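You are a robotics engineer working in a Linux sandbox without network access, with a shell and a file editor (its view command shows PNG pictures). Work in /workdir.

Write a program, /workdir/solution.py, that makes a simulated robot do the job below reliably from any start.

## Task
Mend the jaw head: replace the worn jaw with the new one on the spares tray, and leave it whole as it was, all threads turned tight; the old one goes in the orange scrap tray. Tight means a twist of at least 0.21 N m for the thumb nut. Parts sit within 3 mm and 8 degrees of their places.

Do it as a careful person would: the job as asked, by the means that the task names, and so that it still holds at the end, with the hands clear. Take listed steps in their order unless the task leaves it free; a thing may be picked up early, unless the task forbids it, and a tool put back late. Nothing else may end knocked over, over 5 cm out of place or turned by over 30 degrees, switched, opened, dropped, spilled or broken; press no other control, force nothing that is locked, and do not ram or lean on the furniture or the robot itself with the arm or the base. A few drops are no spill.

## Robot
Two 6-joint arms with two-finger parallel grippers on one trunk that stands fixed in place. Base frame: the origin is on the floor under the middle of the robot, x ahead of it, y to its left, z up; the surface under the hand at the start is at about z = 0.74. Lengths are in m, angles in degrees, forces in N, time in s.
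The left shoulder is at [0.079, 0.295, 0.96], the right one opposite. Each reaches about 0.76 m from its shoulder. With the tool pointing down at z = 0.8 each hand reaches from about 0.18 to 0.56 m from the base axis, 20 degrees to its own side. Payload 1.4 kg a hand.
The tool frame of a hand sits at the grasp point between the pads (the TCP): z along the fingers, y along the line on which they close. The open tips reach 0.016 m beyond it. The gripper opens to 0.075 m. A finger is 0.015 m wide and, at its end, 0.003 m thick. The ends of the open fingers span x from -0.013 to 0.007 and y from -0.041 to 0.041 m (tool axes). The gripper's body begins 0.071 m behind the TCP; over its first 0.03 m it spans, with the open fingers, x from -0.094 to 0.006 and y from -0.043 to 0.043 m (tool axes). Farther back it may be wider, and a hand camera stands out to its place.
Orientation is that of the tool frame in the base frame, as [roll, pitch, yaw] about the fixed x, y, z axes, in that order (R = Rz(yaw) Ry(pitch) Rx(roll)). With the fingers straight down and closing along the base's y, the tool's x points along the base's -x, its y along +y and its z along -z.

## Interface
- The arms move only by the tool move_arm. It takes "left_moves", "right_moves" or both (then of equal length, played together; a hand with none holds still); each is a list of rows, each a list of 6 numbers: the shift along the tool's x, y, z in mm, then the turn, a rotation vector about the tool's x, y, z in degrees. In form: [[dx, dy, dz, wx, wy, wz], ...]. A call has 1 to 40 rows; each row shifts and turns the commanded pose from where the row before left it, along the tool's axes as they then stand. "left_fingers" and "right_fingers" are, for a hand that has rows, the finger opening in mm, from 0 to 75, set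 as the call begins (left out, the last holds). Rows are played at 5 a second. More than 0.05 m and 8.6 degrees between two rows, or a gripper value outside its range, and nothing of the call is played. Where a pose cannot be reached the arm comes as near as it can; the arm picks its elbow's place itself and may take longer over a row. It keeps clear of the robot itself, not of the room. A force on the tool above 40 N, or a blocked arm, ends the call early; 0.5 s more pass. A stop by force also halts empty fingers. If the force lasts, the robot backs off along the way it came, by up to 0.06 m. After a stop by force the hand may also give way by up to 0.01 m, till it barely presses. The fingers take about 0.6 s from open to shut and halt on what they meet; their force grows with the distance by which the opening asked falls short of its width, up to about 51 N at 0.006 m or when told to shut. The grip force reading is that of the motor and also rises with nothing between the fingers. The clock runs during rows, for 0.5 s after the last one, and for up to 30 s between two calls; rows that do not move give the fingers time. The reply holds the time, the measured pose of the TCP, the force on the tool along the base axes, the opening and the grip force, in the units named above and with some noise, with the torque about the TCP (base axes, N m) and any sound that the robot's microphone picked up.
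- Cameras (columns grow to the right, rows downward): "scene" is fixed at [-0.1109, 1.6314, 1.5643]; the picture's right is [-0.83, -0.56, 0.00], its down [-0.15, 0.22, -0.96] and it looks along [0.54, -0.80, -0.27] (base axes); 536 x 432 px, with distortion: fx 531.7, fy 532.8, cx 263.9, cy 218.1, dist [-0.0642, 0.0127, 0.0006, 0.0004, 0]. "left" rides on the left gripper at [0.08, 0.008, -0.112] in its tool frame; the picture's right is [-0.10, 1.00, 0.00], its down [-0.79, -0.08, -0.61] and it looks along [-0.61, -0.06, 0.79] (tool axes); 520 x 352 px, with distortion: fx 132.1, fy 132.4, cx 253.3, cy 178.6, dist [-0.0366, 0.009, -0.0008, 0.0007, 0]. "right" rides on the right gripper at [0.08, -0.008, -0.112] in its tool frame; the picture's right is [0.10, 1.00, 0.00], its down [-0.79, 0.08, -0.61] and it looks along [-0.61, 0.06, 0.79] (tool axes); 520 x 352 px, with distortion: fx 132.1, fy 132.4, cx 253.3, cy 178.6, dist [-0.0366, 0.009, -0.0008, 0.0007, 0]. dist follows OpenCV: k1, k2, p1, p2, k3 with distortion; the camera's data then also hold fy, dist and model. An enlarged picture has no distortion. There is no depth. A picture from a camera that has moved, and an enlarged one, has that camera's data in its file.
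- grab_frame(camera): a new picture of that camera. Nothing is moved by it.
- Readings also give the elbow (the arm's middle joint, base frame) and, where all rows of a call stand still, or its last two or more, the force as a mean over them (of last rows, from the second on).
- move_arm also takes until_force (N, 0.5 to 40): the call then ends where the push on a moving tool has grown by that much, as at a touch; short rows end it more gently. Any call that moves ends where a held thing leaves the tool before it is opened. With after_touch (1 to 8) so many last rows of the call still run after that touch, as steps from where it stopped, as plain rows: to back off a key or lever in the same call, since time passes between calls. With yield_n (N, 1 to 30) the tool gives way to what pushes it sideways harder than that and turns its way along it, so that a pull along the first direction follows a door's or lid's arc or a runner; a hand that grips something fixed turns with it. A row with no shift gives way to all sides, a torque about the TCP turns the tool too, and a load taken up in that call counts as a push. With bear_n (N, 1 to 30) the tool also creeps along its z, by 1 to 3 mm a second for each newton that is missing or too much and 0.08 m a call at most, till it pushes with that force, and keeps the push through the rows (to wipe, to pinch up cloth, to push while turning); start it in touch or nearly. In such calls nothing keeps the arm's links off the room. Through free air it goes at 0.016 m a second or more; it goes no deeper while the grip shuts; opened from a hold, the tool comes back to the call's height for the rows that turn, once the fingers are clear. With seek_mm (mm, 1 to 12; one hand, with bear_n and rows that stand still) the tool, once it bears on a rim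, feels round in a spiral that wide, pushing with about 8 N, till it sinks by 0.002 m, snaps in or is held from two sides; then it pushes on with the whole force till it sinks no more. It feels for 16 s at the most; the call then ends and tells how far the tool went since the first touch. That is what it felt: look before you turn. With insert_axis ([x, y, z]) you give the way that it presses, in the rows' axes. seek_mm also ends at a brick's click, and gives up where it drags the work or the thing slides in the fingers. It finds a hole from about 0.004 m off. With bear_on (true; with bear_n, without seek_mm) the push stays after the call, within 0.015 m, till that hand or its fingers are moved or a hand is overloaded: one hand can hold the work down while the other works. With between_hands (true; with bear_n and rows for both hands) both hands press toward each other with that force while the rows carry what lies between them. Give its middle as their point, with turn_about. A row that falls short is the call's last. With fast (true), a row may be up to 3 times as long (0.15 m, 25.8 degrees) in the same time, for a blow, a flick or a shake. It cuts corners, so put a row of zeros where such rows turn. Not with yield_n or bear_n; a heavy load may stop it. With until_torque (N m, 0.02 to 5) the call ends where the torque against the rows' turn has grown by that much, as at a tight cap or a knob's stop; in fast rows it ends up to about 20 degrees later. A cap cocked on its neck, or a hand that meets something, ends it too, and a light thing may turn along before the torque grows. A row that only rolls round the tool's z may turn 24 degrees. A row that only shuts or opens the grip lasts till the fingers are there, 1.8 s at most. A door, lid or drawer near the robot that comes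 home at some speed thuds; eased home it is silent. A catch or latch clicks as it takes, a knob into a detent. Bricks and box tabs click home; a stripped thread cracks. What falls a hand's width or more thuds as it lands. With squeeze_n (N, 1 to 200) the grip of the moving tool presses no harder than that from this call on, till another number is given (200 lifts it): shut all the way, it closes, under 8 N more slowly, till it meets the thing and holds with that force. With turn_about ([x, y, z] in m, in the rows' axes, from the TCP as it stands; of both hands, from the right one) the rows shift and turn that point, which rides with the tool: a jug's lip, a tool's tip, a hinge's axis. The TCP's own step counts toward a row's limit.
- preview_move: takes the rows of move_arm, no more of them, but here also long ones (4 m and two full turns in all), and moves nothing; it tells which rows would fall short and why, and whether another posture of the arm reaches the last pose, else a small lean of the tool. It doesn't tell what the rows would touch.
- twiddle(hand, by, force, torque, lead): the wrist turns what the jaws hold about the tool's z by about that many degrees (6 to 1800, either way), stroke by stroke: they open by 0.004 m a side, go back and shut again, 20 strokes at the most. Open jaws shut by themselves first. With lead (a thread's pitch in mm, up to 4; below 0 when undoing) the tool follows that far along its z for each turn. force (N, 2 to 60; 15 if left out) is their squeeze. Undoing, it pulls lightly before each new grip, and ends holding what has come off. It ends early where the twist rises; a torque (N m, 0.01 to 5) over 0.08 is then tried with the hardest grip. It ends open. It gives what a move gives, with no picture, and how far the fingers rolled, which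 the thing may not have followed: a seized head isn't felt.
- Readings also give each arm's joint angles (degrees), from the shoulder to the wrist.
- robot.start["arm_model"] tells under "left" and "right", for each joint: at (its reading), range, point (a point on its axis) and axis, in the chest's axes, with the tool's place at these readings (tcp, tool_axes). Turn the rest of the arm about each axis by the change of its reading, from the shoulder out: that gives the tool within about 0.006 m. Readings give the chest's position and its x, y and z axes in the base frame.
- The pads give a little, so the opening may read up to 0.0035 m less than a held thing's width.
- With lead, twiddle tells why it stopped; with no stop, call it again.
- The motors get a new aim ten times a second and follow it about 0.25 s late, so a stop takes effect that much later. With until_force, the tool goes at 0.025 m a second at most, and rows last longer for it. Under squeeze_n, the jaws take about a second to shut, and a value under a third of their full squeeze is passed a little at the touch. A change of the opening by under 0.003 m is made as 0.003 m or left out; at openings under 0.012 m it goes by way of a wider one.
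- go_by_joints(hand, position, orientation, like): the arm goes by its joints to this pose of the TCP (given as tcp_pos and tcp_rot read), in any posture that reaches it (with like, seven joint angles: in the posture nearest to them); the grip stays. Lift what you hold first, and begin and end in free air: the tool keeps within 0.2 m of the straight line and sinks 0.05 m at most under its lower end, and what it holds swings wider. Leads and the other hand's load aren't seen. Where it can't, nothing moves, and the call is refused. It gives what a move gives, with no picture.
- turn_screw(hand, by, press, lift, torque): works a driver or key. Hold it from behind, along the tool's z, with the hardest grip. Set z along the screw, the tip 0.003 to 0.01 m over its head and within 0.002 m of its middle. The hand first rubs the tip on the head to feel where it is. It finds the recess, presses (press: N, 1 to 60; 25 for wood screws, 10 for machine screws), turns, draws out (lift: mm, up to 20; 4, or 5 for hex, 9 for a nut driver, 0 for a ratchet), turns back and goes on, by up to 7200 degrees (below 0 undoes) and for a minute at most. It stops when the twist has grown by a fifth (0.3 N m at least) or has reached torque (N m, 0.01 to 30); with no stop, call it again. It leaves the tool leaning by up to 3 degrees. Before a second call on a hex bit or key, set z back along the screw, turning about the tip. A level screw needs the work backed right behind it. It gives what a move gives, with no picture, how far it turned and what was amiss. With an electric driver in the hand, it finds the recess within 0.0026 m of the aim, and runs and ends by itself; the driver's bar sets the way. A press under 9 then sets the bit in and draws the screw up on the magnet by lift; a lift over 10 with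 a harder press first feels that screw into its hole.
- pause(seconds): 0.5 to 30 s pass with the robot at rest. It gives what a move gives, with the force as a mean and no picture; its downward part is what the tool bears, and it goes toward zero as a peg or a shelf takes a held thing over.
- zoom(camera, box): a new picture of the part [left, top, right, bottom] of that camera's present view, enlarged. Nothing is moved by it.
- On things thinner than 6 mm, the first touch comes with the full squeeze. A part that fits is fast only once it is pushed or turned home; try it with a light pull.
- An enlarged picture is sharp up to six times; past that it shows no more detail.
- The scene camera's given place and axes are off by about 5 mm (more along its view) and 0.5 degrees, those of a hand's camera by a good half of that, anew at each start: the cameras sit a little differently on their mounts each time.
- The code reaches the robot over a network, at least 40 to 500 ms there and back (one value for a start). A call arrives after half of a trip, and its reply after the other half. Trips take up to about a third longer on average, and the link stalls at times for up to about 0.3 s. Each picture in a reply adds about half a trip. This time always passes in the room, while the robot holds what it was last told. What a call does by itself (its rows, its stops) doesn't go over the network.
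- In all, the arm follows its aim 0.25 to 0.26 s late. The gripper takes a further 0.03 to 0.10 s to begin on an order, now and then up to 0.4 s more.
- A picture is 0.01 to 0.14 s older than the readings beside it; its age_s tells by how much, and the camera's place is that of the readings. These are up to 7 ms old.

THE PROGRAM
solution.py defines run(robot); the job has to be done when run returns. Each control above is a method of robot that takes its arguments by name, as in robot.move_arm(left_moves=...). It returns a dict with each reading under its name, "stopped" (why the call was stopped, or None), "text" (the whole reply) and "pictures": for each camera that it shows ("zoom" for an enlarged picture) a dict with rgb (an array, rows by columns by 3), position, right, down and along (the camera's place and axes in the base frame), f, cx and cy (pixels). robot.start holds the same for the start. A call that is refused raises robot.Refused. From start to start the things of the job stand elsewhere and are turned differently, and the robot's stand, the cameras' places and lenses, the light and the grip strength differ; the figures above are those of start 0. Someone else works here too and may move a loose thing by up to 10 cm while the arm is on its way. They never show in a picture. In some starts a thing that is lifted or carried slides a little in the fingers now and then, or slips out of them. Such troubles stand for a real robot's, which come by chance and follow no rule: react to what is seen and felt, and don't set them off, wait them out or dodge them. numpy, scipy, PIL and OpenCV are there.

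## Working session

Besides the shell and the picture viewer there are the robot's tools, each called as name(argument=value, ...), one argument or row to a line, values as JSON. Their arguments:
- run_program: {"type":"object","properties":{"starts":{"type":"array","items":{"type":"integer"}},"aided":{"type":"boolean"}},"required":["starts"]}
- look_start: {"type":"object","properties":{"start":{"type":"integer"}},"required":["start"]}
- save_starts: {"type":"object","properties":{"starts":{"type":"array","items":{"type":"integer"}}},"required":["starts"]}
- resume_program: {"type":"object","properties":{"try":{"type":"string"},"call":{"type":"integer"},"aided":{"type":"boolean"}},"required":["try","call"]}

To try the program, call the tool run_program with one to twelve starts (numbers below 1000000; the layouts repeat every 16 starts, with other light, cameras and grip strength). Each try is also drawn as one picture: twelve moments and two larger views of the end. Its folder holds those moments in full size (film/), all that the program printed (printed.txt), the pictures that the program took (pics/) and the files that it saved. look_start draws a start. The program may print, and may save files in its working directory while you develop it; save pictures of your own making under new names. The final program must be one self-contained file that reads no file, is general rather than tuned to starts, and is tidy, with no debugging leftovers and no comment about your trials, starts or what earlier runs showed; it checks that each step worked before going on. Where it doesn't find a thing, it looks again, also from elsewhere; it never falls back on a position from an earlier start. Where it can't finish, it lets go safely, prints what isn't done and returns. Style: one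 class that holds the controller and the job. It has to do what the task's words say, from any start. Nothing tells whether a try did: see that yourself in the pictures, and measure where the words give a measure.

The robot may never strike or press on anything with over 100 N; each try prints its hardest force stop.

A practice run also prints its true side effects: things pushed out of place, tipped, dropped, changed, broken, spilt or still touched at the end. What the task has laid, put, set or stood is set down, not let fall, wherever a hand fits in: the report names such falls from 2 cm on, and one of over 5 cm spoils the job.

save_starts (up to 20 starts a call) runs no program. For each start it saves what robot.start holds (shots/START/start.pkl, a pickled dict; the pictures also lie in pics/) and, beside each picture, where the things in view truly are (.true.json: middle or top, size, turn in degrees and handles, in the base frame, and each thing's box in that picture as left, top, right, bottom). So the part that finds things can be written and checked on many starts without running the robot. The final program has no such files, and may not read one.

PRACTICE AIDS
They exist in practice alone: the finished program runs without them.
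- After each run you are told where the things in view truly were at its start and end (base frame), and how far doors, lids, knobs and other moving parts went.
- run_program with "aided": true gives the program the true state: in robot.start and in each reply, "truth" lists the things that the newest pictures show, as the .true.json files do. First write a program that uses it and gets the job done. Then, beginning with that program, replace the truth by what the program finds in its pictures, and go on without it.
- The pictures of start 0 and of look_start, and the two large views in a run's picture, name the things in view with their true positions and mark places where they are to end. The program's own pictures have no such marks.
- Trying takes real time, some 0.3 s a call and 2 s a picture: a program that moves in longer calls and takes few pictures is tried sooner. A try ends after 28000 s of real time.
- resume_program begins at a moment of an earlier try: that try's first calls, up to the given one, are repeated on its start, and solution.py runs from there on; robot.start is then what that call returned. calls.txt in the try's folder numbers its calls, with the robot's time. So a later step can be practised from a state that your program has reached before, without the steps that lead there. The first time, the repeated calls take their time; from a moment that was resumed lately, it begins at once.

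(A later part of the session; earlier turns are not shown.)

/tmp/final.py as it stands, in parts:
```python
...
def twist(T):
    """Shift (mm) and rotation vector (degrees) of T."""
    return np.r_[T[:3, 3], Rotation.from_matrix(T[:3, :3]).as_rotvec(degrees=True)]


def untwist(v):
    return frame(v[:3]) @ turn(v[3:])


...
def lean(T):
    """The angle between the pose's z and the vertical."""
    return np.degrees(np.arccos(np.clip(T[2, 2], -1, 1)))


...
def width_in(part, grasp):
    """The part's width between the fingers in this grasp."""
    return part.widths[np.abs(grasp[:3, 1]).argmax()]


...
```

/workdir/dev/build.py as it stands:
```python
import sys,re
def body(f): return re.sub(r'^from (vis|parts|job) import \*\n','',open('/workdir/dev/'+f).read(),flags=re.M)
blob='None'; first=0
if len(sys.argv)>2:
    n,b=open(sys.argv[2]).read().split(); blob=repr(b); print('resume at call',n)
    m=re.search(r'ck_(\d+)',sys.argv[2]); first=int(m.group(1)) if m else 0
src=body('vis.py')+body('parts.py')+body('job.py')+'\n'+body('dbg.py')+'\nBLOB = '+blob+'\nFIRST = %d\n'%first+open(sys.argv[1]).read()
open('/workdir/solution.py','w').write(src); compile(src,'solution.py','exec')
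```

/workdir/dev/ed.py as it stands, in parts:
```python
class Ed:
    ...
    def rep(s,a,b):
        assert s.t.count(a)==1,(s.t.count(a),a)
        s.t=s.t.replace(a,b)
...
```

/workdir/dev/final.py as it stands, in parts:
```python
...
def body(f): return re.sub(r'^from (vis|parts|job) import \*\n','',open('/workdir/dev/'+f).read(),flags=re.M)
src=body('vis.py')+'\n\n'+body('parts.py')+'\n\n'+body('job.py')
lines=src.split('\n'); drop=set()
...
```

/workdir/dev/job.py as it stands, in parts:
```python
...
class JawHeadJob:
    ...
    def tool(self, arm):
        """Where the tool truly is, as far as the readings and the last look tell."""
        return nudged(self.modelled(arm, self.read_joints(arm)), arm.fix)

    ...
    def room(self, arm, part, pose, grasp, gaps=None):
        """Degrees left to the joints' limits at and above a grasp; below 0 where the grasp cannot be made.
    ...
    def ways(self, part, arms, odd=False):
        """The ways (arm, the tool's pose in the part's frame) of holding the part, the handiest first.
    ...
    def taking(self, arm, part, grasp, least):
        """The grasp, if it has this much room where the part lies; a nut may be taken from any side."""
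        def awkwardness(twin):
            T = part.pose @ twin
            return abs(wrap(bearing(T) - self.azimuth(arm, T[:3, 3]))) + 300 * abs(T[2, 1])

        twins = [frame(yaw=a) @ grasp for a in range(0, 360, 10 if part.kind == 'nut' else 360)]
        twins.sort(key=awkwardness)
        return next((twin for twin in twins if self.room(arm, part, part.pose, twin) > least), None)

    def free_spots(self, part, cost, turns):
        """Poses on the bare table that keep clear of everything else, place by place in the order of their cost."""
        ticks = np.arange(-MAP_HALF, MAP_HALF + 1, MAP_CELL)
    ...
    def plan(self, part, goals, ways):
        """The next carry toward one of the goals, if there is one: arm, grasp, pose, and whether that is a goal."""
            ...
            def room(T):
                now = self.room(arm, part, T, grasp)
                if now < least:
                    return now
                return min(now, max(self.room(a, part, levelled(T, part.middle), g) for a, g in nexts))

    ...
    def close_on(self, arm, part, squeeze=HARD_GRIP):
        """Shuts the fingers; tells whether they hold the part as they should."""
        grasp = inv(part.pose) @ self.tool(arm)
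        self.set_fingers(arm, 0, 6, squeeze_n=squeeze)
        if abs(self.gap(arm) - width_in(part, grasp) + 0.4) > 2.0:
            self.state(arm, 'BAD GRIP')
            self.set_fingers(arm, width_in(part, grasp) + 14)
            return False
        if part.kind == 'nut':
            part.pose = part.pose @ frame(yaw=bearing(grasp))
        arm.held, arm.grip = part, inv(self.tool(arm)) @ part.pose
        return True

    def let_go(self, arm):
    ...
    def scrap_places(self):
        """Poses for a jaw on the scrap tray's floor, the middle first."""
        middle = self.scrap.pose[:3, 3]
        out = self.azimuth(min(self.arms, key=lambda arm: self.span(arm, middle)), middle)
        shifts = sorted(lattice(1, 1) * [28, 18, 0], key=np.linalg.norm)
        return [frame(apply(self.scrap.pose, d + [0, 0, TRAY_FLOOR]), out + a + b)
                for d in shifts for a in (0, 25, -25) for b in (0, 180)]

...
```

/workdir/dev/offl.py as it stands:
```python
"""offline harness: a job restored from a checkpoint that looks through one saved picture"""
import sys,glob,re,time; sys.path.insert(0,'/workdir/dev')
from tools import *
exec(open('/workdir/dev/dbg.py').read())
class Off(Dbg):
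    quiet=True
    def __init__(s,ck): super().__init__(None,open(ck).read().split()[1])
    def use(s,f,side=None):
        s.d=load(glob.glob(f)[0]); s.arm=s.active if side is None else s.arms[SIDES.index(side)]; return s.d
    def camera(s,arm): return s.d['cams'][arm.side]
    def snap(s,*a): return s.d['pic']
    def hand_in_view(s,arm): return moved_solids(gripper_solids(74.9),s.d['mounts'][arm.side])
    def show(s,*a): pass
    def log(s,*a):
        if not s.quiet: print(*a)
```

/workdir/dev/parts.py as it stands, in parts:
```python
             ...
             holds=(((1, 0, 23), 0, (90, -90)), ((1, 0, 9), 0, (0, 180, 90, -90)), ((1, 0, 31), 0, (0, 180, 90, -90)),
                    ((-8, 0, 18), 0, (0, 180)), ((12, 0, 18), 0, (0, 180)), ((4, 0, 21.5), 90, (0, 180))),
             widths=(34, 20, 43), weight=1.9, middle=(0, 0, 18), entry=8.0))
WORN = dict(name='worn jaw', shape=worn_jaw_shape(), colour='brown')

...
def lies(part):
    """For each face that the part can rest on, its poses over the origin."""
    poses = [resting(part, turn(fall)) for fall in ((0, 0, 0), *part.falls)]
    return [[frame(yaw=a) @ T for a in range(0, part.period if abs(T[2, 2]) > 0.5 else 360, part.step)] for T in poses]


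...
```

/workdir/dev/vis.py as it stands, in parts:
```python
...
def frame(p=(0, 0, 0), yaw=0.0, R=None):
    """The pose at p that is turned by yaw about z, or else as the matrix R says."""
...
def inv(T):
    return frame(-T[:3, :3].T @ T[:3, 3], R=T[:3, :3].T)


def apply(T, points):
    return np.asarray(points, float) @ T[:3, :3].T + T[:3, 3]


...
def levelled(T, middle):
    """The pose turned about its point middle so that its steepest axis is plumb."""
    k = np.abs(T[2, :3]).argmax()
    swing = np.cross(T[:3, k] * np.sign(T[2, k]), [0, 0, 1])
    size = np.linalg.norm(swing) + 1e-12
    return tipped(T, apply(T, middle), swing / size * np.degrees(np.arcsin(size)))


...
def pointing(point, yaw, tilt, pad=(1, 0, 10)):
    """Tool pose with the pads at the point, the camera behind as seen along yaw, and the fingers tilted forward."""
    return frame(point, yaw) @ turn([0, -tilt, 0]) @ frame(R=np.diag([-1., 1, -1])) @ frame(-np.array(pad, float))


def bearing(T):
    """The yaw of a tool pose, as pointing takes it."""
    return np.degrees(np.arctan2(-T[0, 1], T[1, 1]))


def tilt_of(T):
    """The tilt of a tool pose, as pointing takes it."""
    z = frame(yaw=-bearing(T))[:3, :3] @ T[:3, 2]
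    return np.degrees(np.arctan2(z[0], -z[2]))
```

```bash
cd /workdir && sed -n 930,1363p dev/job.py
```

```text
    def set_down(self, arm, pose):
        """Sets the held part down on whatever lies at the pose's height, and lifts the hand clear."""
        part = arm.held
        self.travel(arm, raised(pose, 25) @ inv(arm.grip), settle=True)
        self.measure(arm, part)
        goal = pose @ inv(arm.grip)
        self.move(arm, raised(goal, 8), raised(goal, -4), speed=4)
        arm.load = 0.0
        for depth in (8, 14, 20, 26):
            self.move(arm, raised(goal, -depth), speed=4)
            self.state(arm, 'down')
            if self.lag(arm)[2] > 5:
                break
        if self.lag(arm)[2] <= 5 or self.place_of(part)[2, 3] > pose[2, 3] + 9:
            arm.load = part.weight
            for x, y in np.rint((points_of(part, pose)[:, :2] + MAP_HALF) / MAP_CELL).astype(int):
                self.bare[x - 2:x + 3, y - 2:y + 3] = False
            raise RuntimeError(f'the {part.name} does not come to stand there')
        self.release(arm)
        part.pose, part.dropped = levelled(part.pose, part.middle), False
        if lean(pose) > 2 or not self.measure(arm, part):
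            part.lost = True
            self.find(part)

    def release(self, arm):
        """Eases the push, opens the fingers and lifts them clear."""
        self.move(arm, raised(self.tool(arm), -1))
        opening = self.gap(arm) + 16
        self.let_go(arm)
        self.set_fingers(arm, opening)
        self.move(arm, raised(self.aim(arm), 32), speed=8, settle=True)

    def pick_for(self, part, goals, ways):
        """Takes the part for its next carry toward one of the goals; gives arm, pose and whether that is a goal."""
        for _ in range(4):
            if part.lost:
                self.find(part)
            carry = self.plan(part, goals, ways)
            if carry is not None:
                arm, grasp, pose, last = carry
                self.log('plan', part.name, arm.side, bearing(grasp), tilt_of(grasp), twist(pose), last)
                self.take(arm, part, grasp)
                return arm, pose, last
            self.slide_out(part)
        raise RuntimeError(f'the {part.name} does not come out into the open')

    def fetch(self, part, goals, ways):
        """Takes the part so that it can be carried to a goal, changing hands or grip on the table if need be."""
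        for _ in range(7):
            arm, pose, last = self.pick_for(part, goals, ways)
            if last:
                return arm, pose
            self.set_down(arm, pose)
        raise RuntimeError(f'the {part.name} could not be brought within reach')

    def homing(self, part):
        """The goal of a part on the head, and the ways of holding it for that."""
        if part.kind != 'nut':
            return [part.seat], self.ways(part, [self.worker])
        out, tilt, half = self.stroke_plan(part)
        return [raised(part.seat, THREAD_LENGTH) @ frame(yaw=out + half)], [(self.worker, pointing(part.pad, 0, tilt))]

    def line_up(self, arm, pose):
        """Holds the part at the pose, by looking at it and at the head in turn."""
        part = arm.held
        for attempt in range(12):
            self.move(arm, pose @ inv(arm.grip), settle=True, speed=8)
            fix = arm.fix
            if self.look_at_head(arm) is None or not self.measure(arm, part):
                continue
            if attempt:
                arm.sag = arm.sag - 0.5 * (arm.fix - fix)
            off = difference(part.pose, pose)
            self.log('line up', off)
            allowed = 0.6 + 0.2 * attempt
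            if np.linalg.norm(off[:2]) < allowed and abs(off[2]) < 3 and np.abs(off[3:]).max() < allowed:
                return
        raise RuntimeError(f'the {part.name} cannot be lined up')

    def presses(self, arm, pose, height):
        """Lines the held part up over the pose and shakes it down, again and again, each time aimed differently."""
        self.travel(arm, raised(pose, height + 12) @ inv(arm.grip), settle=True)
        self.look_at_head(arm)
        self.measure(arm, arm.held)
        for ahead, aside in AIM_SHIFTS:
            goal = frame(apply(frame(yaw=bearing(pose @ inv(arm.grip))), [ahead, aside, 0])) @ pose
            self.line_up(arm, raised(goal, height))
            path = self.line(arm, [raised(goal, -10) @ inv(arm.grip)], speed=1.0)
            self.play(arm, [q + WIGGLE * 0.6 * (-1) ** k for k, q in enumerate(path + [path[-1]] * 4)] + [path[-1]] * 2)
            self.state(arm, 'pressed')
            yield

    def sits(self, arm, part, give=None):
        """Whether a look shows the part in its seat."""
        if self.look_at_head(arm) is None or not self.measure(arm, part, give):
            return False
        off = difference(part.pose, part.seat)
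        self.log('sits', off)
        return np.linalg.norm(off[:2]) < 2.2 and off[2] < 2.4 and np.linalg.norm(off[3:]) < 3.5

    def put_in(self, part):
        """Puts a loose part into its seat on the head."""
        arm, _ = self.fetch(part, *self.homing(part))
        if not any(self.sits(arm, part) for _ in self.presses(arm, part.seat, part.entry + 4)):
            raise RuntimeError(f'the {part.name} does not go into its seat')
        arm.load = 0.0
        self.release(arm)
        if not self.sits(arm, part, (3, 3, 3, 3, 3, 3)):
            raise RuntimeError(f'the {part.name} does not stay in its seat')
        part.seated, part.pose = True, part.seat

    def lies_on_head(self, part):
        if part.lost:
            self.find(part)
        points = points_of(part, part.pose)
        return points[:, 2].min() > 8 and box_distance(points * [1, 1, 0], np.eye(4), HEAD_BOX).min() == 0

    def take_off(self, part):
        """Lifts a part off the head and lays it on the table."""
        if not self.lies_on_head(part):
            return
        if part.kind == 'nut' and part.seated:
            arm, aside = self.unscrew(part), True
        else:
            arm, pose, aside = self.pick_for(part, *self.homing(part))
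        self.set_down(arm, self.spot_aside(arm, part) if aside else pose)

    # ------------------------------------------------------------ the thumb nuts

    def stroke_plan(self, nut):
        """The middle yaw, the tilt and half the swing of the widest strokes that the arm has room for."""
        arm = self.worker
        out = self.azimuth(arm, nut.seat[:3, 3])

        def room(tilt, half):
            poses = [nut.seat @ pointing([0, 0, z], out + a, tilt) for a in (-half, 0, half) for z in (5, 55)]
            return min(self.solve(arm, T)[1] for T in poses)

        return out, *next((s for s in STROKES if room(*s) > 13), max(STROKES, key=lambda s: room(*s)))

    def arc(self, nut, start, end, rise=0.0):
        """Tool poses round the nut on its stud; a full stroke goes between -1 and 1, anticlockwise upward."""
        out, tilt, half = nut.strokes
        point = [*nut.seat[:2, 3], nut.pose[2, 3] + 11.5 + rise]
        count = int(abs(end - start) * half / 7) + 1
        return [pointing(point, out + half * s, tilt) for s in np.linspace(start, end, count)]

    def reach_for(self, nut, at):
        """Brings the open fingers over the nut on its stud."""
        arm = self.worker
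        self.call_up(arm)
        nut.strokes = self.stroke_plan(nut)
        self.log('strokes', nut.strokes)
        self.travel(arm, *self.arc(nut, at, at, 28), settle=True, fingers=NUT_OPENING)
        self.look_at_head(arm)

    def grip_nut(self, nut, start, end, look, squeeze):
        """Swings the open fingers round the nut and shuts them on it; a look measures how high it stands."""
        arm = self.worker
        self.move(arm, *self.arc(nut, start, end), settle=look)
        for _ in range(4):
            lag = self.lag(arm)
            if not look and (abs(lag[2]) > 2.5 or np.linalg.norm(lag[:2]) > 3):
                self.state(arm, 'LAG')
                self.move(arm, *self.arc(nut, end, end), settle=True)
                look = True
            if look:
                nut.pose = frame([*nut.seat[:2, 3], nut.pose[2, 3]], bearing(self.tool(arm)))
                self.look_at_head(arm)
                if not any(self.measure(arm, nut, (ahead, 1.5, 4, .01, .01, .01)) for ahead in (.3, 3)):
                    raise self.lose(nut, 'is not seen on its stud')
                self.move(arm, *self.arc(nut, end, end))
            if abs(self.lag(arm)[2]) < 3.5 and self.close_on(arm, nut, squeeze):
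                return
            self.move(arm, *self.arc(nut, end, end), settle=True)
            look = True
        raise RuntimeError(f'the fingers do not get hold of the {nut.name}')

    def free_nut(self, nut, height):
        """Opens the fingers and leaves the nut on its thread at this height."""
        self.let_go(self.worker)
        nut.pose = frame([*nut.seat[:2, 3], max(height, nut.seat[2, 3])])
        self.set_fingers(self.worker, NUT_OPENING, 2)

    def comes_away(self, nut, at):
        """Pulls at the held nut; if the thread holds it, the pull is eased again."""
        arm = self.worker
        self.move(arm, *self.arc(nut, at, at, 32), speed=8)
        self.state(arm, 'pulled')
        if self.place_of(nut)[2, 3] > nut.pose[2, 3] + 13:
            return True
        self.move(arm, *self.arc(nut, at, at), speed=8)
        return False

    def unscrew(self, nut):
        """Turns the nut off its stud under a light pull, and ends holding it."""
        arm = self.worker
        self.reach_for(nut, -1)
        for stroke in range(60):
            self.grip_nut(nut, 1 if stroke else -1, -1, stroke % 4 == 0, HARD_GRIP)
            height = nut.pose[2, 3]
            self.move(arm, *self.arc(nut, -1, 1, 15), speed=8)
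            self.state(arm, 'turned')
            if self.place_of(nut)[2, 3] > height + 4 or height > nut.seat[2, 3] + 6:
                if self.comes_away(nut, 1):
                    arm.load, nut.seated = nut.weight, False
                    return arm
            else:
                self.move(arm, *self.arc(nut, 1, 1))
            self.free_nut(nut, height + PITCH * nut.strokes[2] / 180)
        raise RuntimeError(f'the {nut.name} does not come off')

    def start_thread(self, nut):
        """Sets the nut on its stud and turns it under a light push until the thread holds it."""
        arm, rest = self.fetch(nut, *self.homing(nut))
        _, _, half = nut.strokes = self.stroke_plan(nut)
        for _ in self.presses(arm, rest, 8.5):
            if self.look_at_head(arm) is None or not self.measure(arm, nut) or nut.pose[2, 3] > rest[2, 3] + 2.5:
                continue
            angles = np.linspace(0, 2 * half, int(half / 3.5) + 1)
            self.move(arm, *[raised(rest @ frame(yaw=-a), -8) @ inv(arm.grip) for a in angles])
            self.state(arm, 'first turn')
            nut.pose = rest
            if not self.comes_away(nut, -1):
                nut.seated = True
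                self.free_nut(nut, rest[2, 3])
                return
        raise RuntimeError(f'the {nut.name} does not catch the thread')

    def runs_free(self, nut, look):
        """One full stroke down the thread, unless the nut is all but down; tells whether it ran without resisting."""
        self.grip_nut(nut, -1, 1, look, LIGHT_GRIP)
        height = nut.pose[2, 3]
        free = height > nut.seat[2, 3] + 0.5 and self.move(self.worker, *self.arc(nut, 1, -1), until_torque=0.15)
        self.state(self.worker, 'turned')
        self.free_nut(nut, height - free * PITCH * nut.strokes[2] / 180)
        return free

    def tighten(self, nut):
        """Turns the nut on in small steps with a hard grip; gives the greatest twist beyond the wrist's friction."""
        arm, half = self.worker, nut.strokes[2]
        steps = np.arange(0.6, -1, -3 / half)
        self.move(arm, *self.arc(nut, 1, 1))
        idle = []
        for s in steps[:5]:
            self.move(arm, *self.arc(nut, s, s) * 3)
            idle.append(self.torque(arm))
        self.grip_nut(nut, steps[4], steps[0], True, HARD_GRIP)
        height, twists = nut.pose[2, 3], []
        for s in steps[1:]:
            self.move(arm, *self.arc(nut, s, s) * 3)
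            twists.append(self.torque(arm) - np.mean(idle))
            if len(twists) > 1 and np.mean(twists[-2:]) > TWIST_AIMED:
                break
        self.log('tighten', nut.name, 'height', height, 'idle', np.array(idle), 'twists', np.array(twists))
        self.free_nut(nut, height)
        return np.convolve(twists, [0.5, 0.5], 'valid').max()

    def screw_on(self, nut):
        """Turns the nut down and tight; one that sticks or spins high up on the stud is taken off again."""
        if nut.lost:
            self.find(nut)
        if nut.seated:
            self.reach_for(nut, -1)
        else:
            self.start_thread(nut)
        heights, tight = [], False
        while not tight and (len(heights) < 12 or heights[-1] < heights[-12] - 0.8):
            twisted = 0.0 if self.runs_free(nut, len(heights) % 4 == 0) else self.tighten(nut)
            tight = twisted > TIGHT + 0.06
            heights.append(nut.pose[2, 3])
        if heights[-1] > nut.seat[2, 3] + 2:
            self.unscrew(nut)
            raise RuntimeError(f'the {nut.name} does not run down its thread')
        self.move(self.worker, raised(self.aim(self.worker), 28), speed=8)
        if not tight:
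            raise RuntimeError(f'the {nut.name} does not come tight')
        print(f'The {nut.name} is tight at {twisted:.2f} N m.')

    # ------------------------------------------------------------ the job

    def scrap_places(self):
        """Poses for a jaw on the scrap tray's floor, the middle first."""
        middle = self.scrap.pose[:3, 3]
        out = self.azimuth(min(self.arms, key=lambda arm: self.span(arm, middle)), middle)
        shifts = sorted(lattice(1, 1) * [28, 18, 0], key=np.linalg.norm)
        return [frame(apply(self.scrap.pose, d + [0, 0, TRAY_FLOOR]), out + a + b)
                for d in shifts for a in (0, 25, -25) for b in (0, 180)]

    def into_scrap_tray(self, arm, pose):
        """Sets the held jaw down in the tray, after a look from above that the tray is still there."""
        self.travel(arm, raised(pose, 75) @ inv(arm.grip))
        pic, camera = self.wide(arm), self.camera(arm)
        middle, rim = self.scrap.pose[:2, 3], self.scrap.box[1, 2]
        orange, seen, grid = plan_view(pic, camera, colours(pic)['reddish'], middle, 90, 4, rim)
        seen &= box_distance(grid, self.scrap.pose, self.scrap.box * [0.85, 0.8, 2]) == 0
        seen[seen] = ~hidden(apply(inv(camera), grid[seen]), np.zeros(3), self.blockers(arm), -2)
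        self.log('tray share', orange[seen].mean(), seen.sum())
        self.show('tray', pic, inv(camera) @ self.scrap.pose, self.scrap.shape, [])
        if seen.sum() < 100 or orange[seen].mean() < 0.85:
            raise RuntimeError('the scrap tray is not where it was')
        self.set_down(arm, pose)

    def lift_out_worn(self):
        """Takes the worn jaw out: into the scrap tray if one carry reaches that, and else onto the table."""
        if self.lies_on_head(self.worn):
            arm, pose, last = self.pick_for(self.worn, self.scrap_places(), self.ways(self.worn, self.arms))
            (self.into_scrap_tray if last else self.set_down)(arm, pose)

    def put_new_jaw_in(self):
        """Puts the new jaw into the empty pocket; a worn jaw that was dropped is looked for anew before each retry."""
        self.lift_out_worn()
        self.worn.lost = self.worn.dropped
        self.put_in(self.new)

    def check_jaws(self):
        """Looks whether each jaw sits in its pocket, and puts in again one that does not."""
        arm = self.worker
        self.call_up(arm)
        unchecked = [jaw for jaw in (*self.jaws, self.new) if jaw is not self.worn]
        for stand in self.stands_over_jaws():
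            if any(jaw.seated for jaw in unchecked):
                self.travel(arm, stand, settle=True, fingers=75)
                unchecked = [jaw for jaw in unchecked if not (jaw.seated and self.sits(arm, jaw, (3, 3, 3, 3, 3, 3)))]
                for jaw in (*self.jaws, self.new):
                    jaw.pose = jaw.seat if jaw.seated else jaw.pose
        for jaw in unchecked:
            self.lose(jaw, 'is out of its pocket')
            self.put_in(jaw)

    def put_ring_back(self):
        """Lays the ring over the jaws once they are seen to sit; a ring that lies askew on them comes off first."""
        self.take_off(self.ring)
        self.check_jaws()
        self.put_in(self.ring)

    def scrap_worn(self):
        """Makes sure that the worn jaw has been set down in the scrap tray."""
        worn, tray = self.worn, self.scrap
        for _ in range(3):
            self.find_tray(tray)
            if worn.lost:
                self.find(worn)
            in_tray = box_distance(apply(worn.pose, worn.middle), tray.pose, tray.box * [0.85, 0.8, 1]) == 0
            if in_tray and not worn.dropped:
                return
            self.into_scrap_tray(*self.fetch(worn, self.scrap_places(), self.ways(worn, self.arms)))
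        raise RuntimeError('the worn jaw is not in the scrap tray')

    def regroup(self):
        """Brings the working hand into the clear, empty."""
        arm = self.active
        if arm is None:
            return
        if arm.held is not None and arm.held.seated:
            self.free_nut(arm.held, arm.held.pose[2, 3])
        if arm.held is None and arm.shut:
            self.set_fingers(arm, min(75, self.gap(arm) + 14))
        goal = self.aloft(self.tool(arm))
        if not self.clear_of_body(self.tool(arm)):
            goal = frame(self.head[0, :3] * 50) @ goal
        self.move(arm, goal, speed=8, settle=True)
        if arm.held is not None:
            self.set_down(arm, self.spot_aside(arm, arm.held))

    def unhand(self):
        """Lowers what a hand still holds until it touches, and lets go of it."""
        for arm in self.arms:
            if arm.held is not None:
                depth = points_of(arm.held, self.place_of(arm.held))[:, 2].min() + 15
                self.move(arm, raised(self.aim(arm), -depth), speed=5, until_force=6)
                self.release(arm)

    def steps(self):
        return [('find the head and the trays', self.survey),
                ('find the new jaw', self.find_new_jaw),
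                *[(f'take the {nut.name} off', partial(self.take_off, nut)) for nut in self.nuts],
                ('take the funnel bridge off', partial(self.take_off, self.bridge)),
                ('take the cam ring off', partial(self.take_off, self.ring)),
                ('tell which jaw is worn', self.tell_worn_jaw),
                ('take the worn jaw out', self.lift_out_worn),
                ('put the new jaw in', self.put_new_jaw_in),
                ('put the cam ring back', self.put_ring_back),
                ('put the funnel bridge back', partial(self.put_in, self.bridge)),
                *[(f'screw the {nut.name} on', partial(self.screw_on, nut)) for nut in self.nuts],
                (f'check that the {self.nuts[0].name} is still tight', partial(self.screw_on, self.nuts[0])),
                ('see that the worn jaw is in the scrap tray', self.scrap_worn),
                ('draw the hands clear', lambda: self.park(self.active))]

    def carry_out(self, name, step, tries=8):
        """Tries a step several times, each time from a clear hand; tells whether it worked."""
        for attempt in range(tries):
            try:
                if attempt:
                    self.regroup()
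                step()
                return True
            except Exception as trouble:
                self.traced(trouble)
                self.log('TROUBLE', trouble)
                print(f'Trying to {name}: {trouble}.')
        return False

    def run(self):
        """Does the steps in their order; at one that cannot be done it lets go and tells what is left."""
        steps = self.steps()
        for k, (name, step) in enumerate(steps):
            self.log('STEP', k, name)
            if not self.carry_out(name, step):
                self.carry_out('clear the hand', self.regroup, 2)
                self.carry_out('let go', self.unhand, 1)
                self.carry_out(*steps[-1], 1)
                print('Not done: ' + '; '.join(name for name, _ in steps[k:-1] or steps[k:]) + '.')
                return
        print('The jaw head is mended.')

    def log(self, *a):
        pass

    def show(self, *a):
        pass

    def state(self, *a):
        pass

    def noted(self, *a):
        pass

    def traced(self, *a):
        pass

    def checkpoint(self, *a):
        pass
```

```bash
cd /workdir && sed -n 1,200p dev/vis.py; cat dev/dbg.py dev/again.py dev/full.py
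```

```text
"""Mends the jaw head: takes it apart, swaps the worn jaw for the spare one, rebuilds it and scraps the old jaw.

The hand cameras fit edge models of the parts. Looks at the head also give the errors of each arm and of its camera.
A part that has been moved or has slipped out of the fingers is searched for and taken up again.
"""
from functools import lru_cache, partial
from itertools import islice, takewhile
from types import SimpleNamespace

import cv2
import numpy as np
from scipy.optimize import least_squares
from scipy.spatial import ConvexHull
from scipy.spatial.transform import Rotation


# ---------------------------------------------------------------- rigid motions (4 x 4, mm)

def frame(p=(0, 0, 0), yaw=0.0, R=None):
    """The pose at p that is turned by yaw about z, or else as the matrix R says."""
    c, s = np.cos(np.radians(yaw)), np.sin(np.radians(yaw))
    T = np.array([[c, -s, 0, p[0]], [s, c, 0, p[1]], [0, 0, 1, p[2]], [0, 0, 0, 1]], float)
    if R is not None:
        T[:3, :3] = R
    return T


def turn(rotvec):
    return frame(R=cv2.Rodrigues(np.radians(np.array(rotvec, float)))[0])


def inv(T):
    return frame(-T[:3, :3].T @ T[:3, 3], R=T[:3, :3].T)


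def apply(T, points):
    return np.asarray(points, float) @ T[:3, :3].T + T[:3, 3]


def twist(T):
    """Shift (mm) and rotation vector (degrees) of T."""
    return np.r_[T[:3, 3], Rotation.from_matrix(T[:3, :3]).as_rotvec(degrees=True)]


def untwist(v):
    return frame(v[:3]) @ turn(v[3:])


def raised(T, height):
    return frame([0, 0, height]) @ T


def heading(T):
    return np.degrees(np.arctan2(T[1, 0], T[0, 0]))


def lean(T):
    """The angle between the pose's z and the vertical."""
    return np.degrees(np.arccos(np.clip(T[2, 2], -1, 1)))


def tipped(T, point, rotvec):
    """The pose turned about an outer point."""
    return frame(point) @ turn(rotvec) @ frame(-np.asarray(point)) @ T


def levelled(T, middle):
    """The pose turned about its point middle so that its steepest axis is plumb."""
    k = np.abs(T[2, :3]).argmax()
    swing = np.cross(T[:3, k] * np.sign(T[2, k]), [0, 0, 1])
    size = np.linalg.norm(swing) + 1e-12
    return tipped(T, apply(T, middle), swing / size * np.degrees(np.arcsin(size)))


def unit(v):
    return v / np.linalg.norm(v)


def wrap(angle, period=360.0):
    return (angle + period / 2) % period - period / 2


# ---------------------------------------------------------------- shapes

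def rect(x0, x1, y0, y1):
    return np.array([[x0, y0], [x1, y0], [x1, y1], [x0, y1]], float)


def ngon(x, y, r, n=16):
    a = np.arange(n) * 2 * np.pi / n
    return np.c_[x + r * np.cos(a), y + r * np.sin(a)]


def segment(a, b, n=None, step=3.0):
    """Edge samples (point, tangent) along a straight edge."""
    a, b = np.array(a, float), np.array(b, float)
    length = np.linalg.norm(b - a)
    n = n or max(2, int(length / step))
    return np.c_[a + np.outer((np.arange(n) + .5) / n, b - a), np.tile((b - a) / length, (n, 1))]


def loop(poly, z, n=None, step=3.0):
    """Edge samples round a level polygon."""
    return np.vstack([segment([*a, z], [*b, z], n, step) for a, b in zip(poly, np.roll(poly, -1, 0))])


def uprights(poly, z0, z1, n=3):
    """Edge samples up the corners of a prism."""
    return np.vstack([segment([*a, z0], [*a, z1], n) for a in poly])


def circle(x, y, r, z, n=24):
    """Edge samples round a level circle."""
    a = (np.arange(n) + .5) * 2 * np.pi / n
    c, s, o = np.cos(a), np.sin(a), np.zeros(n)
    return np.c_[x + r * c, y + r * s, z + o, -s, c, o]


def prism(poly, z0, z1):
    """Half spaces (normal, offset) of an upright convex prism."""
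    d = np.roll(poly, -1, 0) - poly
    n = np.c_[d[:, 1], -d[:, 0]] / np.linalg.norm(d, axis=1)[:, None]
    return np.vstack([np.c_[n, np.zeros(len(n)), (n * poly).sum(1)], [0, 0, 1, z1], [0, 0, -1, -z0]])


def shape(edges=(), rods=(), solids=()):
    """Sharp edges, upright cylinders (x, y, r, z0, z1) and the convex solids that hide things."""
    solids = list(solids) + [prism(ngon(x, y, r), z0, z1) for x, y, r, z0, z1 in rods]
    return dict(edges=np.vstack(edges) if len(edges) else np.zeros((0, 6)), rods=list(rods), solids=solids)


def moved_solids(solids, T):
    return [np.c_[s[:, :3] @ T[:3, :3].T, s[:, 3] + s[:, :3] @ T[:3, :3].T @ T[:3, 3]] for s in solids]


def merge(*placed):
    """One shape out of (shape, upright pose) pairs."""
    edges, rods, solids = [], [], []
    for s, T in placed:
        edges.append(np.c_[apply(T, s['edges'][:, :3]), s['edges'][:, 3:] @ T[:3, :3].T])
        rods += [(*apply(T, [x, y, 0])[:2], r, z0 + T[2, 3], z1 + T[2, 3]) for x, y, r, z0, z1 in s['rods']]
        solids += moved_solids(s['solids'], T)
    return dict(edges=np.vstack(edges), rods=rods, solids=solids)


def outline(s, eye, n=5):
    """The shape's edge samples, with the cylinders' flanks and the marks (edges, normal) that face the eye."""
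    rows = [s['edges']] + [edges for edges, normal in s.get('marks', ()) if unit(eye - edges[0, :3]) @ normal > 0.4]
    for x, y, r, z0, z1 in s['rods']:
        d = eye[:2] - [x, y]
        half = np.arccos(min(1.0, r / np.linalg.norm(d)))
        for a in np.arctan2(d[1], d[0]) + np.array([half, -half]):
            u, v = x + r * np.cos(a), y + r * np.sin(a)
            rows.append(segment([u, v, z0], [u, v, z1], n))
    return np.vstack(rows)


def hidden(points, eye, solids, slack=0.35):
    """Which points have one of the solids between them and the eye."""
    if not solids or not len(points):
        return np.zeros(len(points), bool)
    planes = np.vstack(solids).astype(np.float32)
    first = np.cumsum([0] + [len(s) for s in solids[:-1]])
    room = planes[:, 3] - np.float32(slack) - points.astype(np.float32) @ planes[:, :3].T
    rate = (eye - points).astype(np.float32) @ planes[:, :3].T
    rate[np.abs(rate) < 1e-6] = 1e-6
    t = room / rate
    enter = np.maximum.reduceat(np.where(rate < 0, t, 0), first, axis=1)
    leave = np.minimum.reduceat(np.where(rate > 0, t, 1), first, axis=1)
    return (np.minimum(leave, 1) > np.maximum(enter, 0)).any(1)


def any_within(points, solids):
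    return any((points @ s[:, :3].T < s[:, 3]).all(1).any() for s in solids)


def prism_corners(poly, z0, z1):
    return np.array([[x, y, z] for x, y in poly for z in (z0, z1)], float)


def box_of(s):
    """The lowest and the highest corner of a shape that stands on z = 0."""
    return np.array([[*s['edges'][:, :2].min(0), 0], s['edges'][:, :3].max(0)])


def box_distance(points, pose, box):
    local = apply(inv(pose), points)
    return np.linalg.norm(local - np.clip(local, *box), axis=-1)


def lattice(radius, step):
    """Level shifts on a square grid within the radius."""
    ticks = np.arange(-(radius // step), radius // step + 1) * step
    return np.array([(x, y, 0) for x in ticks for y in ticks if np.hypot(x, y) <= radius + 1e-6], float)


# ---------------------------------------------------------------- pictures

def camera_pose(pic):
    R = Rotation.from_matrix(np.c_[pic['right'], pic['down'], pic['along']]).as_matrix()
import base64, pickle, sys, time, traceback, zlib
from PIL import Image
np.set_printoptions(precision=2, suppress=True, linewidth=200)
class Counted:
    def __init__(s, robot, n=0): s._r = robot; s.n = n; s.truth = {}
    def __getattr__(s, k):
        a = getattr(s._r, k)
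        if callable(a) and k != 'Refused':
            def f(**kw):
                s.n += 1; r = a(**kw)
                if r.get('truth'): s.truth = r['truth']
                return r
            return f
        return a
class Dbg(JawHeadJob):
    n = 0; keep = True
    def __init__(self, robot, blob=None):
        if blob is None:
            super().__init__(Counted(robot))
        else:
            n, d = pickle.loads(zlib.decompress(base64.b64decode(blob)))
            self.__dict__.update(d); self.robot = Counted(robot, n)
            for p in self.parts:
                p.__dict__.update(KINDS[p.kind]); p.box = box_of(p.shape); p.__dict__.setdefault('dropped', False); p.__dict__.setdefault('barred', [])
                if p is self.worn: vars(p).update(WORN)
            for a in self.arms: a.__dict__.setdefault('shut', False); a.limits = np.array([[-147, -87, 22, -87, 3, -117], [172, 117, 140, 87, 177, 117.]]).T
            for t in (self.spares, self.scrap): t.shape = self.make_tray('', '', *(2 * t.box[1, :2]), t.box[1, 2]).shape
        self.t0 = time.time()
    def checkpoint(self, tag):
        saved = [(a.lens, a.finger_shots) for a in self.arms]
        for a in self.arms:
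            a.lens = {k: (np.zeros_like(v) if k == 'rgb' else v) for k, v in a.lens.items() if k not in ('tones', 'colours', 'truth')}; a.finger_shots = []
        d = {k: v for k, v in self.__dict__.items() if k != 'robot'}
        for p in self.parts: p.shape = None
        d['reading'] = {k: v for k, v in self.reading.items() if k not in ('pictures', 'truth')}
        open('ck_%s.txt' % tag.replace(' ', '_'), 'w').write('%d %s' % (self.robot.n, base64.b64encode(zlib.compress(pickle.dumps((self.robot.n, d)))).decode()))
        for a, s in zip(self.arms, saved): a.lens, a.finger_shots = s
        for p in self.parts: p.shape = WORN['shape'] if p is self.worn else KINDS[p.kind]['shape']
        self.log('CHECKPOINT', tag, 'call', self.robot.n, 'real', int(time.time() - self.t0))
    def log(self, *a):
        with open('log.txt', 'a') as f:
            print('%6.1f' % self.reading['clock'], *[round(float(x), 2) if isinstance(x, (float, np.floating)) else x for x in a], file=f)
    def show(self, tag, pic, T, s, blockers=()):
        img = pic['rgb'].copy(); E = seen_edges(pic, T, s, blockers)
        if len(E):
            uv, nn, P = project_edges(pic, T, E); pull, c = edge_pull(pic, uv, nn, 1.0)
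            for (u, v), ok in zip(uv, (c > .3) & (abs(pull) < 1.2)): img[int(v + .5), int(u + .5)] = (0, 255, 0) if ok else (255, 0, 255)
        Dbg.n += 1; name = 'd%03d_%s' % (Dbg.n, tag.replace(' ', '_'))
        Image.fromarray(img).save(name + '.jpg', quality=88)
        if Dbg.keep:
            pickle.dump(dict(pic={k: (v if k != 'rgb' else cv2.imencode('.png', v)[1]) for k, v in pic.items() if k not in ('tones', 'colours')}, T=T, blockers=[b.astype(np.float32) for b in blockers],
                             cams={a.side: self.camera(a) for a in self.arms}, mounts={a.side: a.mount for a in self.arms}, truth=self.robot.truth), open(name + '.pkl', 'wb'))
        self.log('   pic', name)
    def state(self, arm, tag=''):
        r = self.reading; h = arm.side
        self.log(tag, 'tool', self.tool(arm)[:3, 3], 'lag', difference(self.tool(arm), self.aim(arm)), 'F', r[h + '_ft_force'], 'T', r[h + '_ft_torque'], 'gap', self.gap(arm), r[h + '_finger_force'], *self.extra())
    def extra(self):
        return [l for l in self.reading['text'].split('\n') if not l.startswith(('clock', 'left_', 'right_', 'chest', 'head pan', 'left joints allow', 'right joints allow', 'stops so far'))]
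    def run(self, first=0):
        steps = self.steps()
        def wrapped(k, f):
            def g(): self.step_number = k; f(); self.checkpoint(str(k + 1))
            return g
        listed = [(n, wrapped(k, f)) for k, (n, f) in enumerate(steps)]
        self.log('FIRST', first)
        for k, (name, step) in list(enumerate(listed))[first:]:
            self.log('STEP', k, name); self.step_number = k
            if not self.carry_out(name, step):
                self.carry_out('clear the hand', self.regroup, 2); self.carry_out('let go', self.unhand, 1)
                print('Not done:', name); return
        print('The jaw head is mended.')
    def traced(self, error):
        self.troubles = getattr(self, 'troubles', 0) + 1
        if self.troubles < 9: self.checkpoint('%dt%d' % (self.step_number, self.troubles))
        if not isinstance(error, RuntimeError): self.log('TROUBLE crash', traceback.format_exc()[-700:])
    def noted(self, arm):
        if self.extra(): self.state(arm, 'NOTE')
def guarded(f):
    def run(robot):
        try: f(robot)
        except Exception: print(traceback.format_exc()[-900:])
    return run
@guarded
def run(robot):
    job = Dbg(robot, BLOB); job.troubles = 0; job.step_number = FIRST
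    job.carry_out('regroup', job.regroup, 2); job.run(FIRST)
@guarded
def run(robot):
    Dbg(robot, BLOB).run(FIRST)
```

```bash
cd /workdir && time python3 /tmp/t7.py
```

```text
(13, 0, 18) -90
    0 bearing -136 -42:dge -36:54[-90, -90] -25:54[-90, -90] -10:54[-90, -90] 4:54[-90, -90] 12:54[-90, -90] 20:54[-90, -90] 28:54[-90, -90] 36:54[-90, -90] 43:54[-90, -90]
    180 bearing 44 -42:ase,w 1,w 2,w 2*,w 4,w 4* -36:ase,w 2,w 2*,w 4,w 4* -25:ase,w 2,w 2*,w 4,w 4* -10:w 2,w 2*,w 4,w 4* 4:54[-85, 24] 12:54[-71, 39] 20:54[-57, 41] 28:54[-43, 30] 36:54[-30, 20] 43:54[-20, 12]
(13, 3, 18) -90
    0 bearing -136 -42:dge -36:54[-90, -90] -25:54[-90, -90] -10:54[-90, -90] 4:54[-90, -90] 12:54[-90, -90] 20:54[-90, -90] 28:54[-90, -90] 36:54[-90, -90] 43:54[-90, -90]
    180 bearing 44 -42:ase,w 1,w 2,w 2*,w 4,w 4* -36:ase,w 2,w 2*,w 4,w 4* -25:ase,w 2,w 2*,w 4,w 4* -10:w 2,w 4 4:54[-86, 24] 12:54[-72, 39] 20:54[-57, 41] 28:54[-44, 30] 36:54[-31, 20] 43:54[-21, 12]
(13, 6, 18) -90
    0 bearing -136 -42:54[-90, -90] -36:54[-90, -90] -25:54[-90, -90] -10:54[-90, -90] 4:54[-90, -90] 12:54[-90, -90] 20:54[-90, -90] 28:54[-90, -90] 36:54[-90, -90] 43:54[-90, -90]
    180 bearing 44 -42:ase,w 1,w 2,w 2*,w 4,w 4* -36:ase,w 2,w 2*,w 4,w 4* -25:ase,w 2,w 2*,w 4,w 4* -10:54[-190, -10] 4:54[-87, 24] 12:54[-72, 39] 20:54[-58, 41] 28:54[-45, 30] 36:54[-32, 20] 43:54[-21, 12]
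(4, 0, 21.5) -90
    0 bearing -136 -42:dge -36:61[-90, -90] -25:61[-90, -90] -10:61[-90, -90] 4:61[-90, -90] 12:61[-90, -90] 20:61[-90, -90] 28:61[-90, -90] 36:w 2 43:w 2,w 2*,w 4
    180 bearing 44 -42:ase,w 2,w 2*,w 4,w 4* -36:ase,w 2,w 2*,w 4,w 4* -25:ase,w 2,w 2*,w 4,w 4* -10:w 2,w 2*,w 4,w 4* 4:w 2,w 4 12:61[-73, 37] 20:61[-59, 44] 28:61[-45, 33] 36:61[-32, 23] 43:61[-21, 15]
(4, 4, 21.5) -90
    0 bearing -136 -42:dge -36:61[-90, -90] -25:61[-90, -90] -10:61[-90, -90] 4:61[-90, -90] 12:61[-90, -90] 20:61[-90, -90] 28:61[-90, -90] 36:61[-90, -90] 43:w 2,w 4
    180 bearing 44 -42:ase,w 2,w 2*,w 4,w 4* -36:ase,w 2,w 2*,w 4,w 4* -25:ase,w 2,w 2*,w 4,w 4* -10:w 2,w 2*,w 4,w 4* 4:61[-88, 22] 12:61[-74, 37] 20:61[-59, 44] 28:61[-46, 33] 36:61[-33, 23] 43:61[-22, 15]
real	0m1.035s
user	0m1.165s
sys	0m0.047s
```

```bash
cd /workdir && sed -n 385,479p dev/vis.py; cat runs/036*/printed.txt | head -30; ls runs/036* | head -30
```

```text
def plain(pic):
    """Mask of the pixels that are smooth and nearly grey, as the bare table is."""
    t = cv2.GaussianBlur(tones(pic), (0, 0), 1.0)
    slope = np.hypot(cv2.Sobel(t, -1, 1, 0), cv2.Sobel(t, -1, 0, 1)).max(2) / 8
    return (slope < 0.022) & ~np.any(list(colours(pic).values()), axis=0)


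def plan_view(pic, camera, image, middle, half, cell, z):
    """The image as seen from above on the plane at height z, and which cells the picture covers."""
    ticks = np.arange(-half, half + cell / 2, cell)
    grid = np.stack(np.broadcast_arrays(middle[0] + ticks[:, None], middle[1] + ticks[None, :], float(z)), -1)
    P = apply(inv(camera), grid)
    uv = pixels(pic, P)
    seen = inside(pic, uv, 1) & (P[..., 2] > 0.3 * np.linalg.norm(P, axis=-1))
    return sample(image.astype(np.float32), uv), seen, grid


def patches(pic, camera, colour, middle, half, heights, cell, join):
    """The patches of a colour that show at all these heights: pose (x along the longer side), sides and area (mm2)."""
    views = [plan_view(pic, camera, colours(pic)[colour], middle, half, cell, z) for z in heights]
    mask = np.all([(image > 0.5) & seen for image, seen, _ in views], axis=0)
    count, labels = cv2.connectedComponents(cv2.dilate(mask.astype(np.uint8), np.ones((int(join / cell) | 1,) * 2)))
    for k in range(1, count):
        cells = views[0][2][(labels == k) & mask][:, :2].astype(np.float32)
        (x, y), sides, angle = cv2.minAreaRect(cells)
        pose = frame([x, y, 0], angle + 90 * (sides[1] > sides[0]))
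        yield pose, np.sort(sides)[::-1] + cell / 2, len(cells) * cell ** 2


# ---------------------------------------------------------------- kinematics

def forward(arm, q):
    """Tool pose in the base frame for six joint angles, and its Jacobian (per degree)."""
    T, axes, points = np.eye(4), [], []
    for axis, point, angle in zip(arm.axes, arm.points, q - arm.rest):
        axes.append(T[:3, :3] @ axis)
        points.append(apply(T, point))
        step = turn(axis * angle)
        step[:3, 3] = point - step[:3, :3] @ point
        T = T @ step
    T = T @ arm.tcp
    axes = np.array(axes)
    return T, np.vstack([np.radians(np.cross(axes, T[:3, 3] - np.array(points))).T, axes.T])


def difference(A, B):
    """Shift and turn (about the pose's own point, in the outer axes) that lead from pose B to pose A."""
    return np.r_[A[:3, 3] - B[:3, 3], twist(frame(R=A[:3, :3] @ B[:3, :3].T))[3:]]


def nudged(T, d):
    """The pose changed by a difference."""
    return frame(T[:3, 3] + d[:3], R=turn(d[3:])[:3, :3] @ T[:3, :3])


def inverse(arm, T, q, low=-np.inf, high=np.inf):
    """Joint angles near q and within the bounds for a tool pose, and by how much (mm) they miss it."""
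    q, scale = np.clip(np.array(q, float), low, high), np.array([1, 1, 1, 3, 3, 3])
    for _ in range(25):
        now, J = forward(arm, q)
        error, J = difference(T, now) * scale, J * scale[:, None]
        if np.linalg.norm(error) < 0.02:
            return q, 0.0
        for _ in range(2):
            step = np.linalg.solve(J.T @ J + 0.01 * np.eye(6), J.T @ error)
            J = J * ~((q <= low) & (step < 0) | (q >= high) & (step > 0))
        if np.abs(step).max() < 1e-3:
            break
        q = np.clip(q + step * min(1, 25 / np.abs(step).max()), low, high)
    return q, np.linalg.norm(error)


def halved(arm, start, end):
    """The joint angles end, after as many in between as keep each step within what one row may do."""
    step = twist(inv(forward(arm, start)[0]) @ forward(arm, end)[0])
    if np.linalg.norm(step[:3]) < 48 and np.linalg.norm(step[3:]) < 8.5:
        return [end]
    return halved(arm, start, (start + end) / 2) + halved(arm, (start + end) / 2, end)


def pointing(point, yaw, tilt, pad=(1, 0, 10)):
    """Tool pose with the pads at the point, the camera behind as seen along yaw, and the fingers tilted forward."""
    return frame(point, yaw) @ turn([0, -tilt, 0]) @ frame(R=np.diag([-1., 1, -1])) @ frame(-np.array(pad, float))


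def bearing(T):
    """The yaw of a tool pose, as pointing takes it."""
    return np.degrees(np.arctan2(-T[0, 1], T[1, 1]))


def tilt_of(T):
    """The tilt of a tool pose, as pointing takes it."""
    z = frame(yaw=-bearing(T))[:3, :3] @ T[:3, 2]
    return np.degrees(np.arctan2(z[0], -z[2]))
Trying to take the worn jaw out: the worn jaw does not come out into the open.
Trying to take the worn jaw out: the worn jaw cannot be carried from where it lies.
Trying to take the worn jaw out: the worn jaw does not come out into the open.
Trying to take the worn jaw out: the worn jaw does not come out into the open.
Trying to take the worn jaw out: the worn jaw does not come out into the open.
Trying to take the worn jaw out: the worn jaw is not where it was.
Trying to take the worn jaw out: the worn jaw cannot be carried from where it lies.
Trying to take the worn jaw out: the worn jaw does not come out into the open.
Not done: take the worn jaw out
calls.txt
ck_7t1.txt
ck_7t2.txt
ck_7t3.txt
ck_7t4.txt
ck_7t5.txt
ck_7t6.txt
ck_7t7.txt
ck_7t8.txt
d001_scan.jpg
d001_scan.pkl
d002_search_worn_jaw.jpg
d002_search_worn_jaw.pkl
d003_found_worn_jaw.jpg
d003_found_worn_jaw.pkl
d004_found_worn_jaw.jpg
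d004_found_worn_jaw.pkl
d005_confirm_worn_jaw.jpg
d005_confirm_worn_jaw.pkl
d006_worn_jaw.jpg
d006_worn_jaw.pkl
d007_worn_jaw.jpg
d007_worn_jaw.pkl
d008_worn_jaw.jpg
d008_worn_jaw.pkl
d009_scan.jpg
d009_scan.pkl
d010_search_worn_jaw.jpg
d010_search_worn_jaw.pkl
d011_found_worn_jaw.jpg
```

```bash
cd /workdir && cp dev/job.py dev/job_036.py && cp dev/parts.py dev/parts_036.py && cp dev/vis.py dev/vis_036.py && python3 - <<'EOF'
import sys; sys.path.insert(0,'dev')
from ed import Ed
with Ed('vis.py') as e:
    e.rep('''def levelled(T, middle):
    """The pose turned about its point middle so that its steepest axis is plumb."""
    k = np.abs(T[2, :3]).argmax()
    swing = np.cross(T[:3, k] * np.sign(T[2, k]), [0, 0, 1])
''','''def squared(T, middle, direction=(0, 0, 1)):
    """The pose turned about its point middle so that the nearest of its axes lies along the direction."""
    along = np.array(direction) @ T[:3, :3]
    k = np.abs(along).argmax()
    swing = np.cross(T[:3, k] * np.sign(along[k]), direction)
''')
    e.rep('def pointing(point, yaw, tilt, pad=(1, 0, 10)):','def pointing(point, yaw, tilt, pad=PAD):')
    e.rep('''# ---------------------------------------------------------------- kinematics

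''','''# ---------------------------------------------------------------- kinematics

PAD = (1, 0, 10)        # the point between the fingers' pads that takes a part, in the tool's frame


''')
with Ed('parts.py') as e:
    e.rep('''                    ((-8, 0, 18), 0, (0, 180)), ((12, 0, 18), 0, (0, 180)), ((4, 0, 21.5), 90, (0, 180))),
''','''                    ((-8, 0, 18), 0, (0, 180)), ((12, 0, 18), 0, (0, 180)),
                    ((4, 0, 21.5), 90, (0, 180)), ((4, 0, 21.5), -90, (0, 180))),
''')
with Ed('job.py') as e:
    e.rep('''        """The grasp, if it has this much room where the part lies; a nut may be taken from any side."""
''','''        """The grasp, if it has this much room where the part lies.

        A nut may be taken from any side, and a leaning jaw with level fingers, which square it up as they close."""
''')
    e.rep('''        twins.sort(key=awkwardness)
''','''        twins.sort(key=awkwardness)
        T = part.pose @ grasp
        if part.kind == 'jaw' and 0.1 < abs(T[2, 1]) < 0.5:
            twins.append(inv(part.pose) @ pointing(apply(T, PAD), bearing(T), tilt_of(T)))
''')
    e.rep('''            part.pose = part.pose @ frame(yaw=bearing(grasp))
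''','''            part.pose = part.pose @ frame(yaw=bearing(grasp))
        if part.kind == 'jaw':
            part.pose = squared(part.pose, apply(grasp, PAD), self.tool(arm)[:3, 1])
''')
EOF
sed -i 's/levelled(/squared(/g' dev/job.py; grep -n "levelled\|squared" dev/{job,parts,vis}.py; sed -n 1,30p dev/ed.py; grep -n "def laid" -A10 dev/parts.py
```

```text
dev/job.py:817:                return min(now, max(self.room(a, part, squared(T, part.middle), g) for a, g in nexts))
dev/job.py:881:            part.pose = squared(part.pose, apply(grasp, PAD), self.tool(arm)[:3, 1])
dev/job.py:957:        part.pose, part.dropped = squared(part.pose, part.middle), False
dev/vis.py:67:def squared(T, middle, direction=(0, 0, 1)):
class Ed:
    def __init__(s,f): s.f='/workdir/dev/'+f; s.t=open(s.f).read()
    def rep(s,a,b):
        assert s.t.count(a)==1,(s.t.count(a),a)
        s.t=s.t.replace(a,b)
    def between(s,a,b,new):
        i=s.t.index(a); k=s.t.index(b,i); s.t=s.t[:i]+new+s.t[k:]
    def __enter__(s): return s
    def __exit__(s,e,*a):
        if e is None: open(s.f,'w').write(s.t)
179:def laid(part, grasp):
180-    """How the part comes down on the table in this grasp: as nearly upright as the hand can tilt."""
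181-    roll = turn([-90 * (abs(grasp[2, 1]) > 0.7), 0, 0])
182-    tilt = tilt_of(roll @ grasp)
183-    left_over = min((0, 90, -90, 180, -180), key=lambda a: not LOWEST_TILT - 9 < tilt - a < HIGHEST_TILT + 9)
184-    swing = tilt - np.clip(tilt - left_over, LOWEST_TILT, HIGHEST_TILT)
185-    return resting(part, turn(frame(yaw=bearing(roll @ grasp))[:3, 1] * swing) @ roll)
```

```bash
cd /workdir && cat > /tmp/t8.py <<'EOF'
import sys; sys.path.insert(0,'/workdir/dev')
from offl import *
R='runs/035_start2035/'; j=Off(R+'ck_7t1.txt'); w=j.worn; w.lost=False
w.pose=untwist(np.array([-12.5,-30.5,30.,31.5,-79.8,-114.6]))
for k in range(4):
    t=time.time(); c=j.plan(w,j.scrap_places(),j.ways(w,j.arms))
    if c is None: print('none',time.time()-t); break
    arm,g,pose,last=c; T=w.pose@g
    print(arm.side,'bearing',round(bearing(T)),'tilt',round(tilt_of(T)),'roll',round(T[2,1],2),'width',width_in(w,g),'pad',apply(g,PAD),'to',twist(pose),'lean',round(lean(pose)),last,round(time.time()-t,1))
    sq=squared(w.pose,apply(g,PAD),T[:3,1]); g2=inv(sq)@T; G=pose@g2
    print('   set-down tool bearing',round(bearing(G)),'tilt',round(tilt_of(G)),'roll',round(G[2,1],2),'z',G[2,3].round(1),'room',j.room(arm,w,pose,g2))
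    if last: break
    w.pose=squared(pose,w.middle)
EOF
python3 /tmp/t8.py
```

```text
right bearing 44 tilt 46 roll 0.0 width 43 pad [ 4.   0.  21.5] to [-261.16   46.91   17.47   85.52  -53.44   79.46] lean 90 False 5.6
   set-down tool bearing -160 tilt -37 roll 0.0 z 28.8 room 26.68008699026437
right bearing 110 tilt 45 roll -0.0 width 20 pad [1. 0. 9.] to [-241.85  -15.33    1.78   -8.9    -0.78 -169.78] lean 6 False 0.6
   set-down tool bearing -170 tilt -39 roll -0.0 z 18.0 room 36.541167213530684
right bearing 10 tilt 20 roll -0.0 width 20 pad [ 1.  0. 23.] to [ 120.   -304.5     4.     -0.     -0.   -166.44] lean 0 True 0.0
   set-down tool bearing 14 tilt 20 roll -0.0 z 36.7 room 28.04448156312658
```

```bash
cd /workdir && python3 dev/build.py dev/again.py runs/035_start2035/ck_7t1.txt
```

```text
resume at call 339
```

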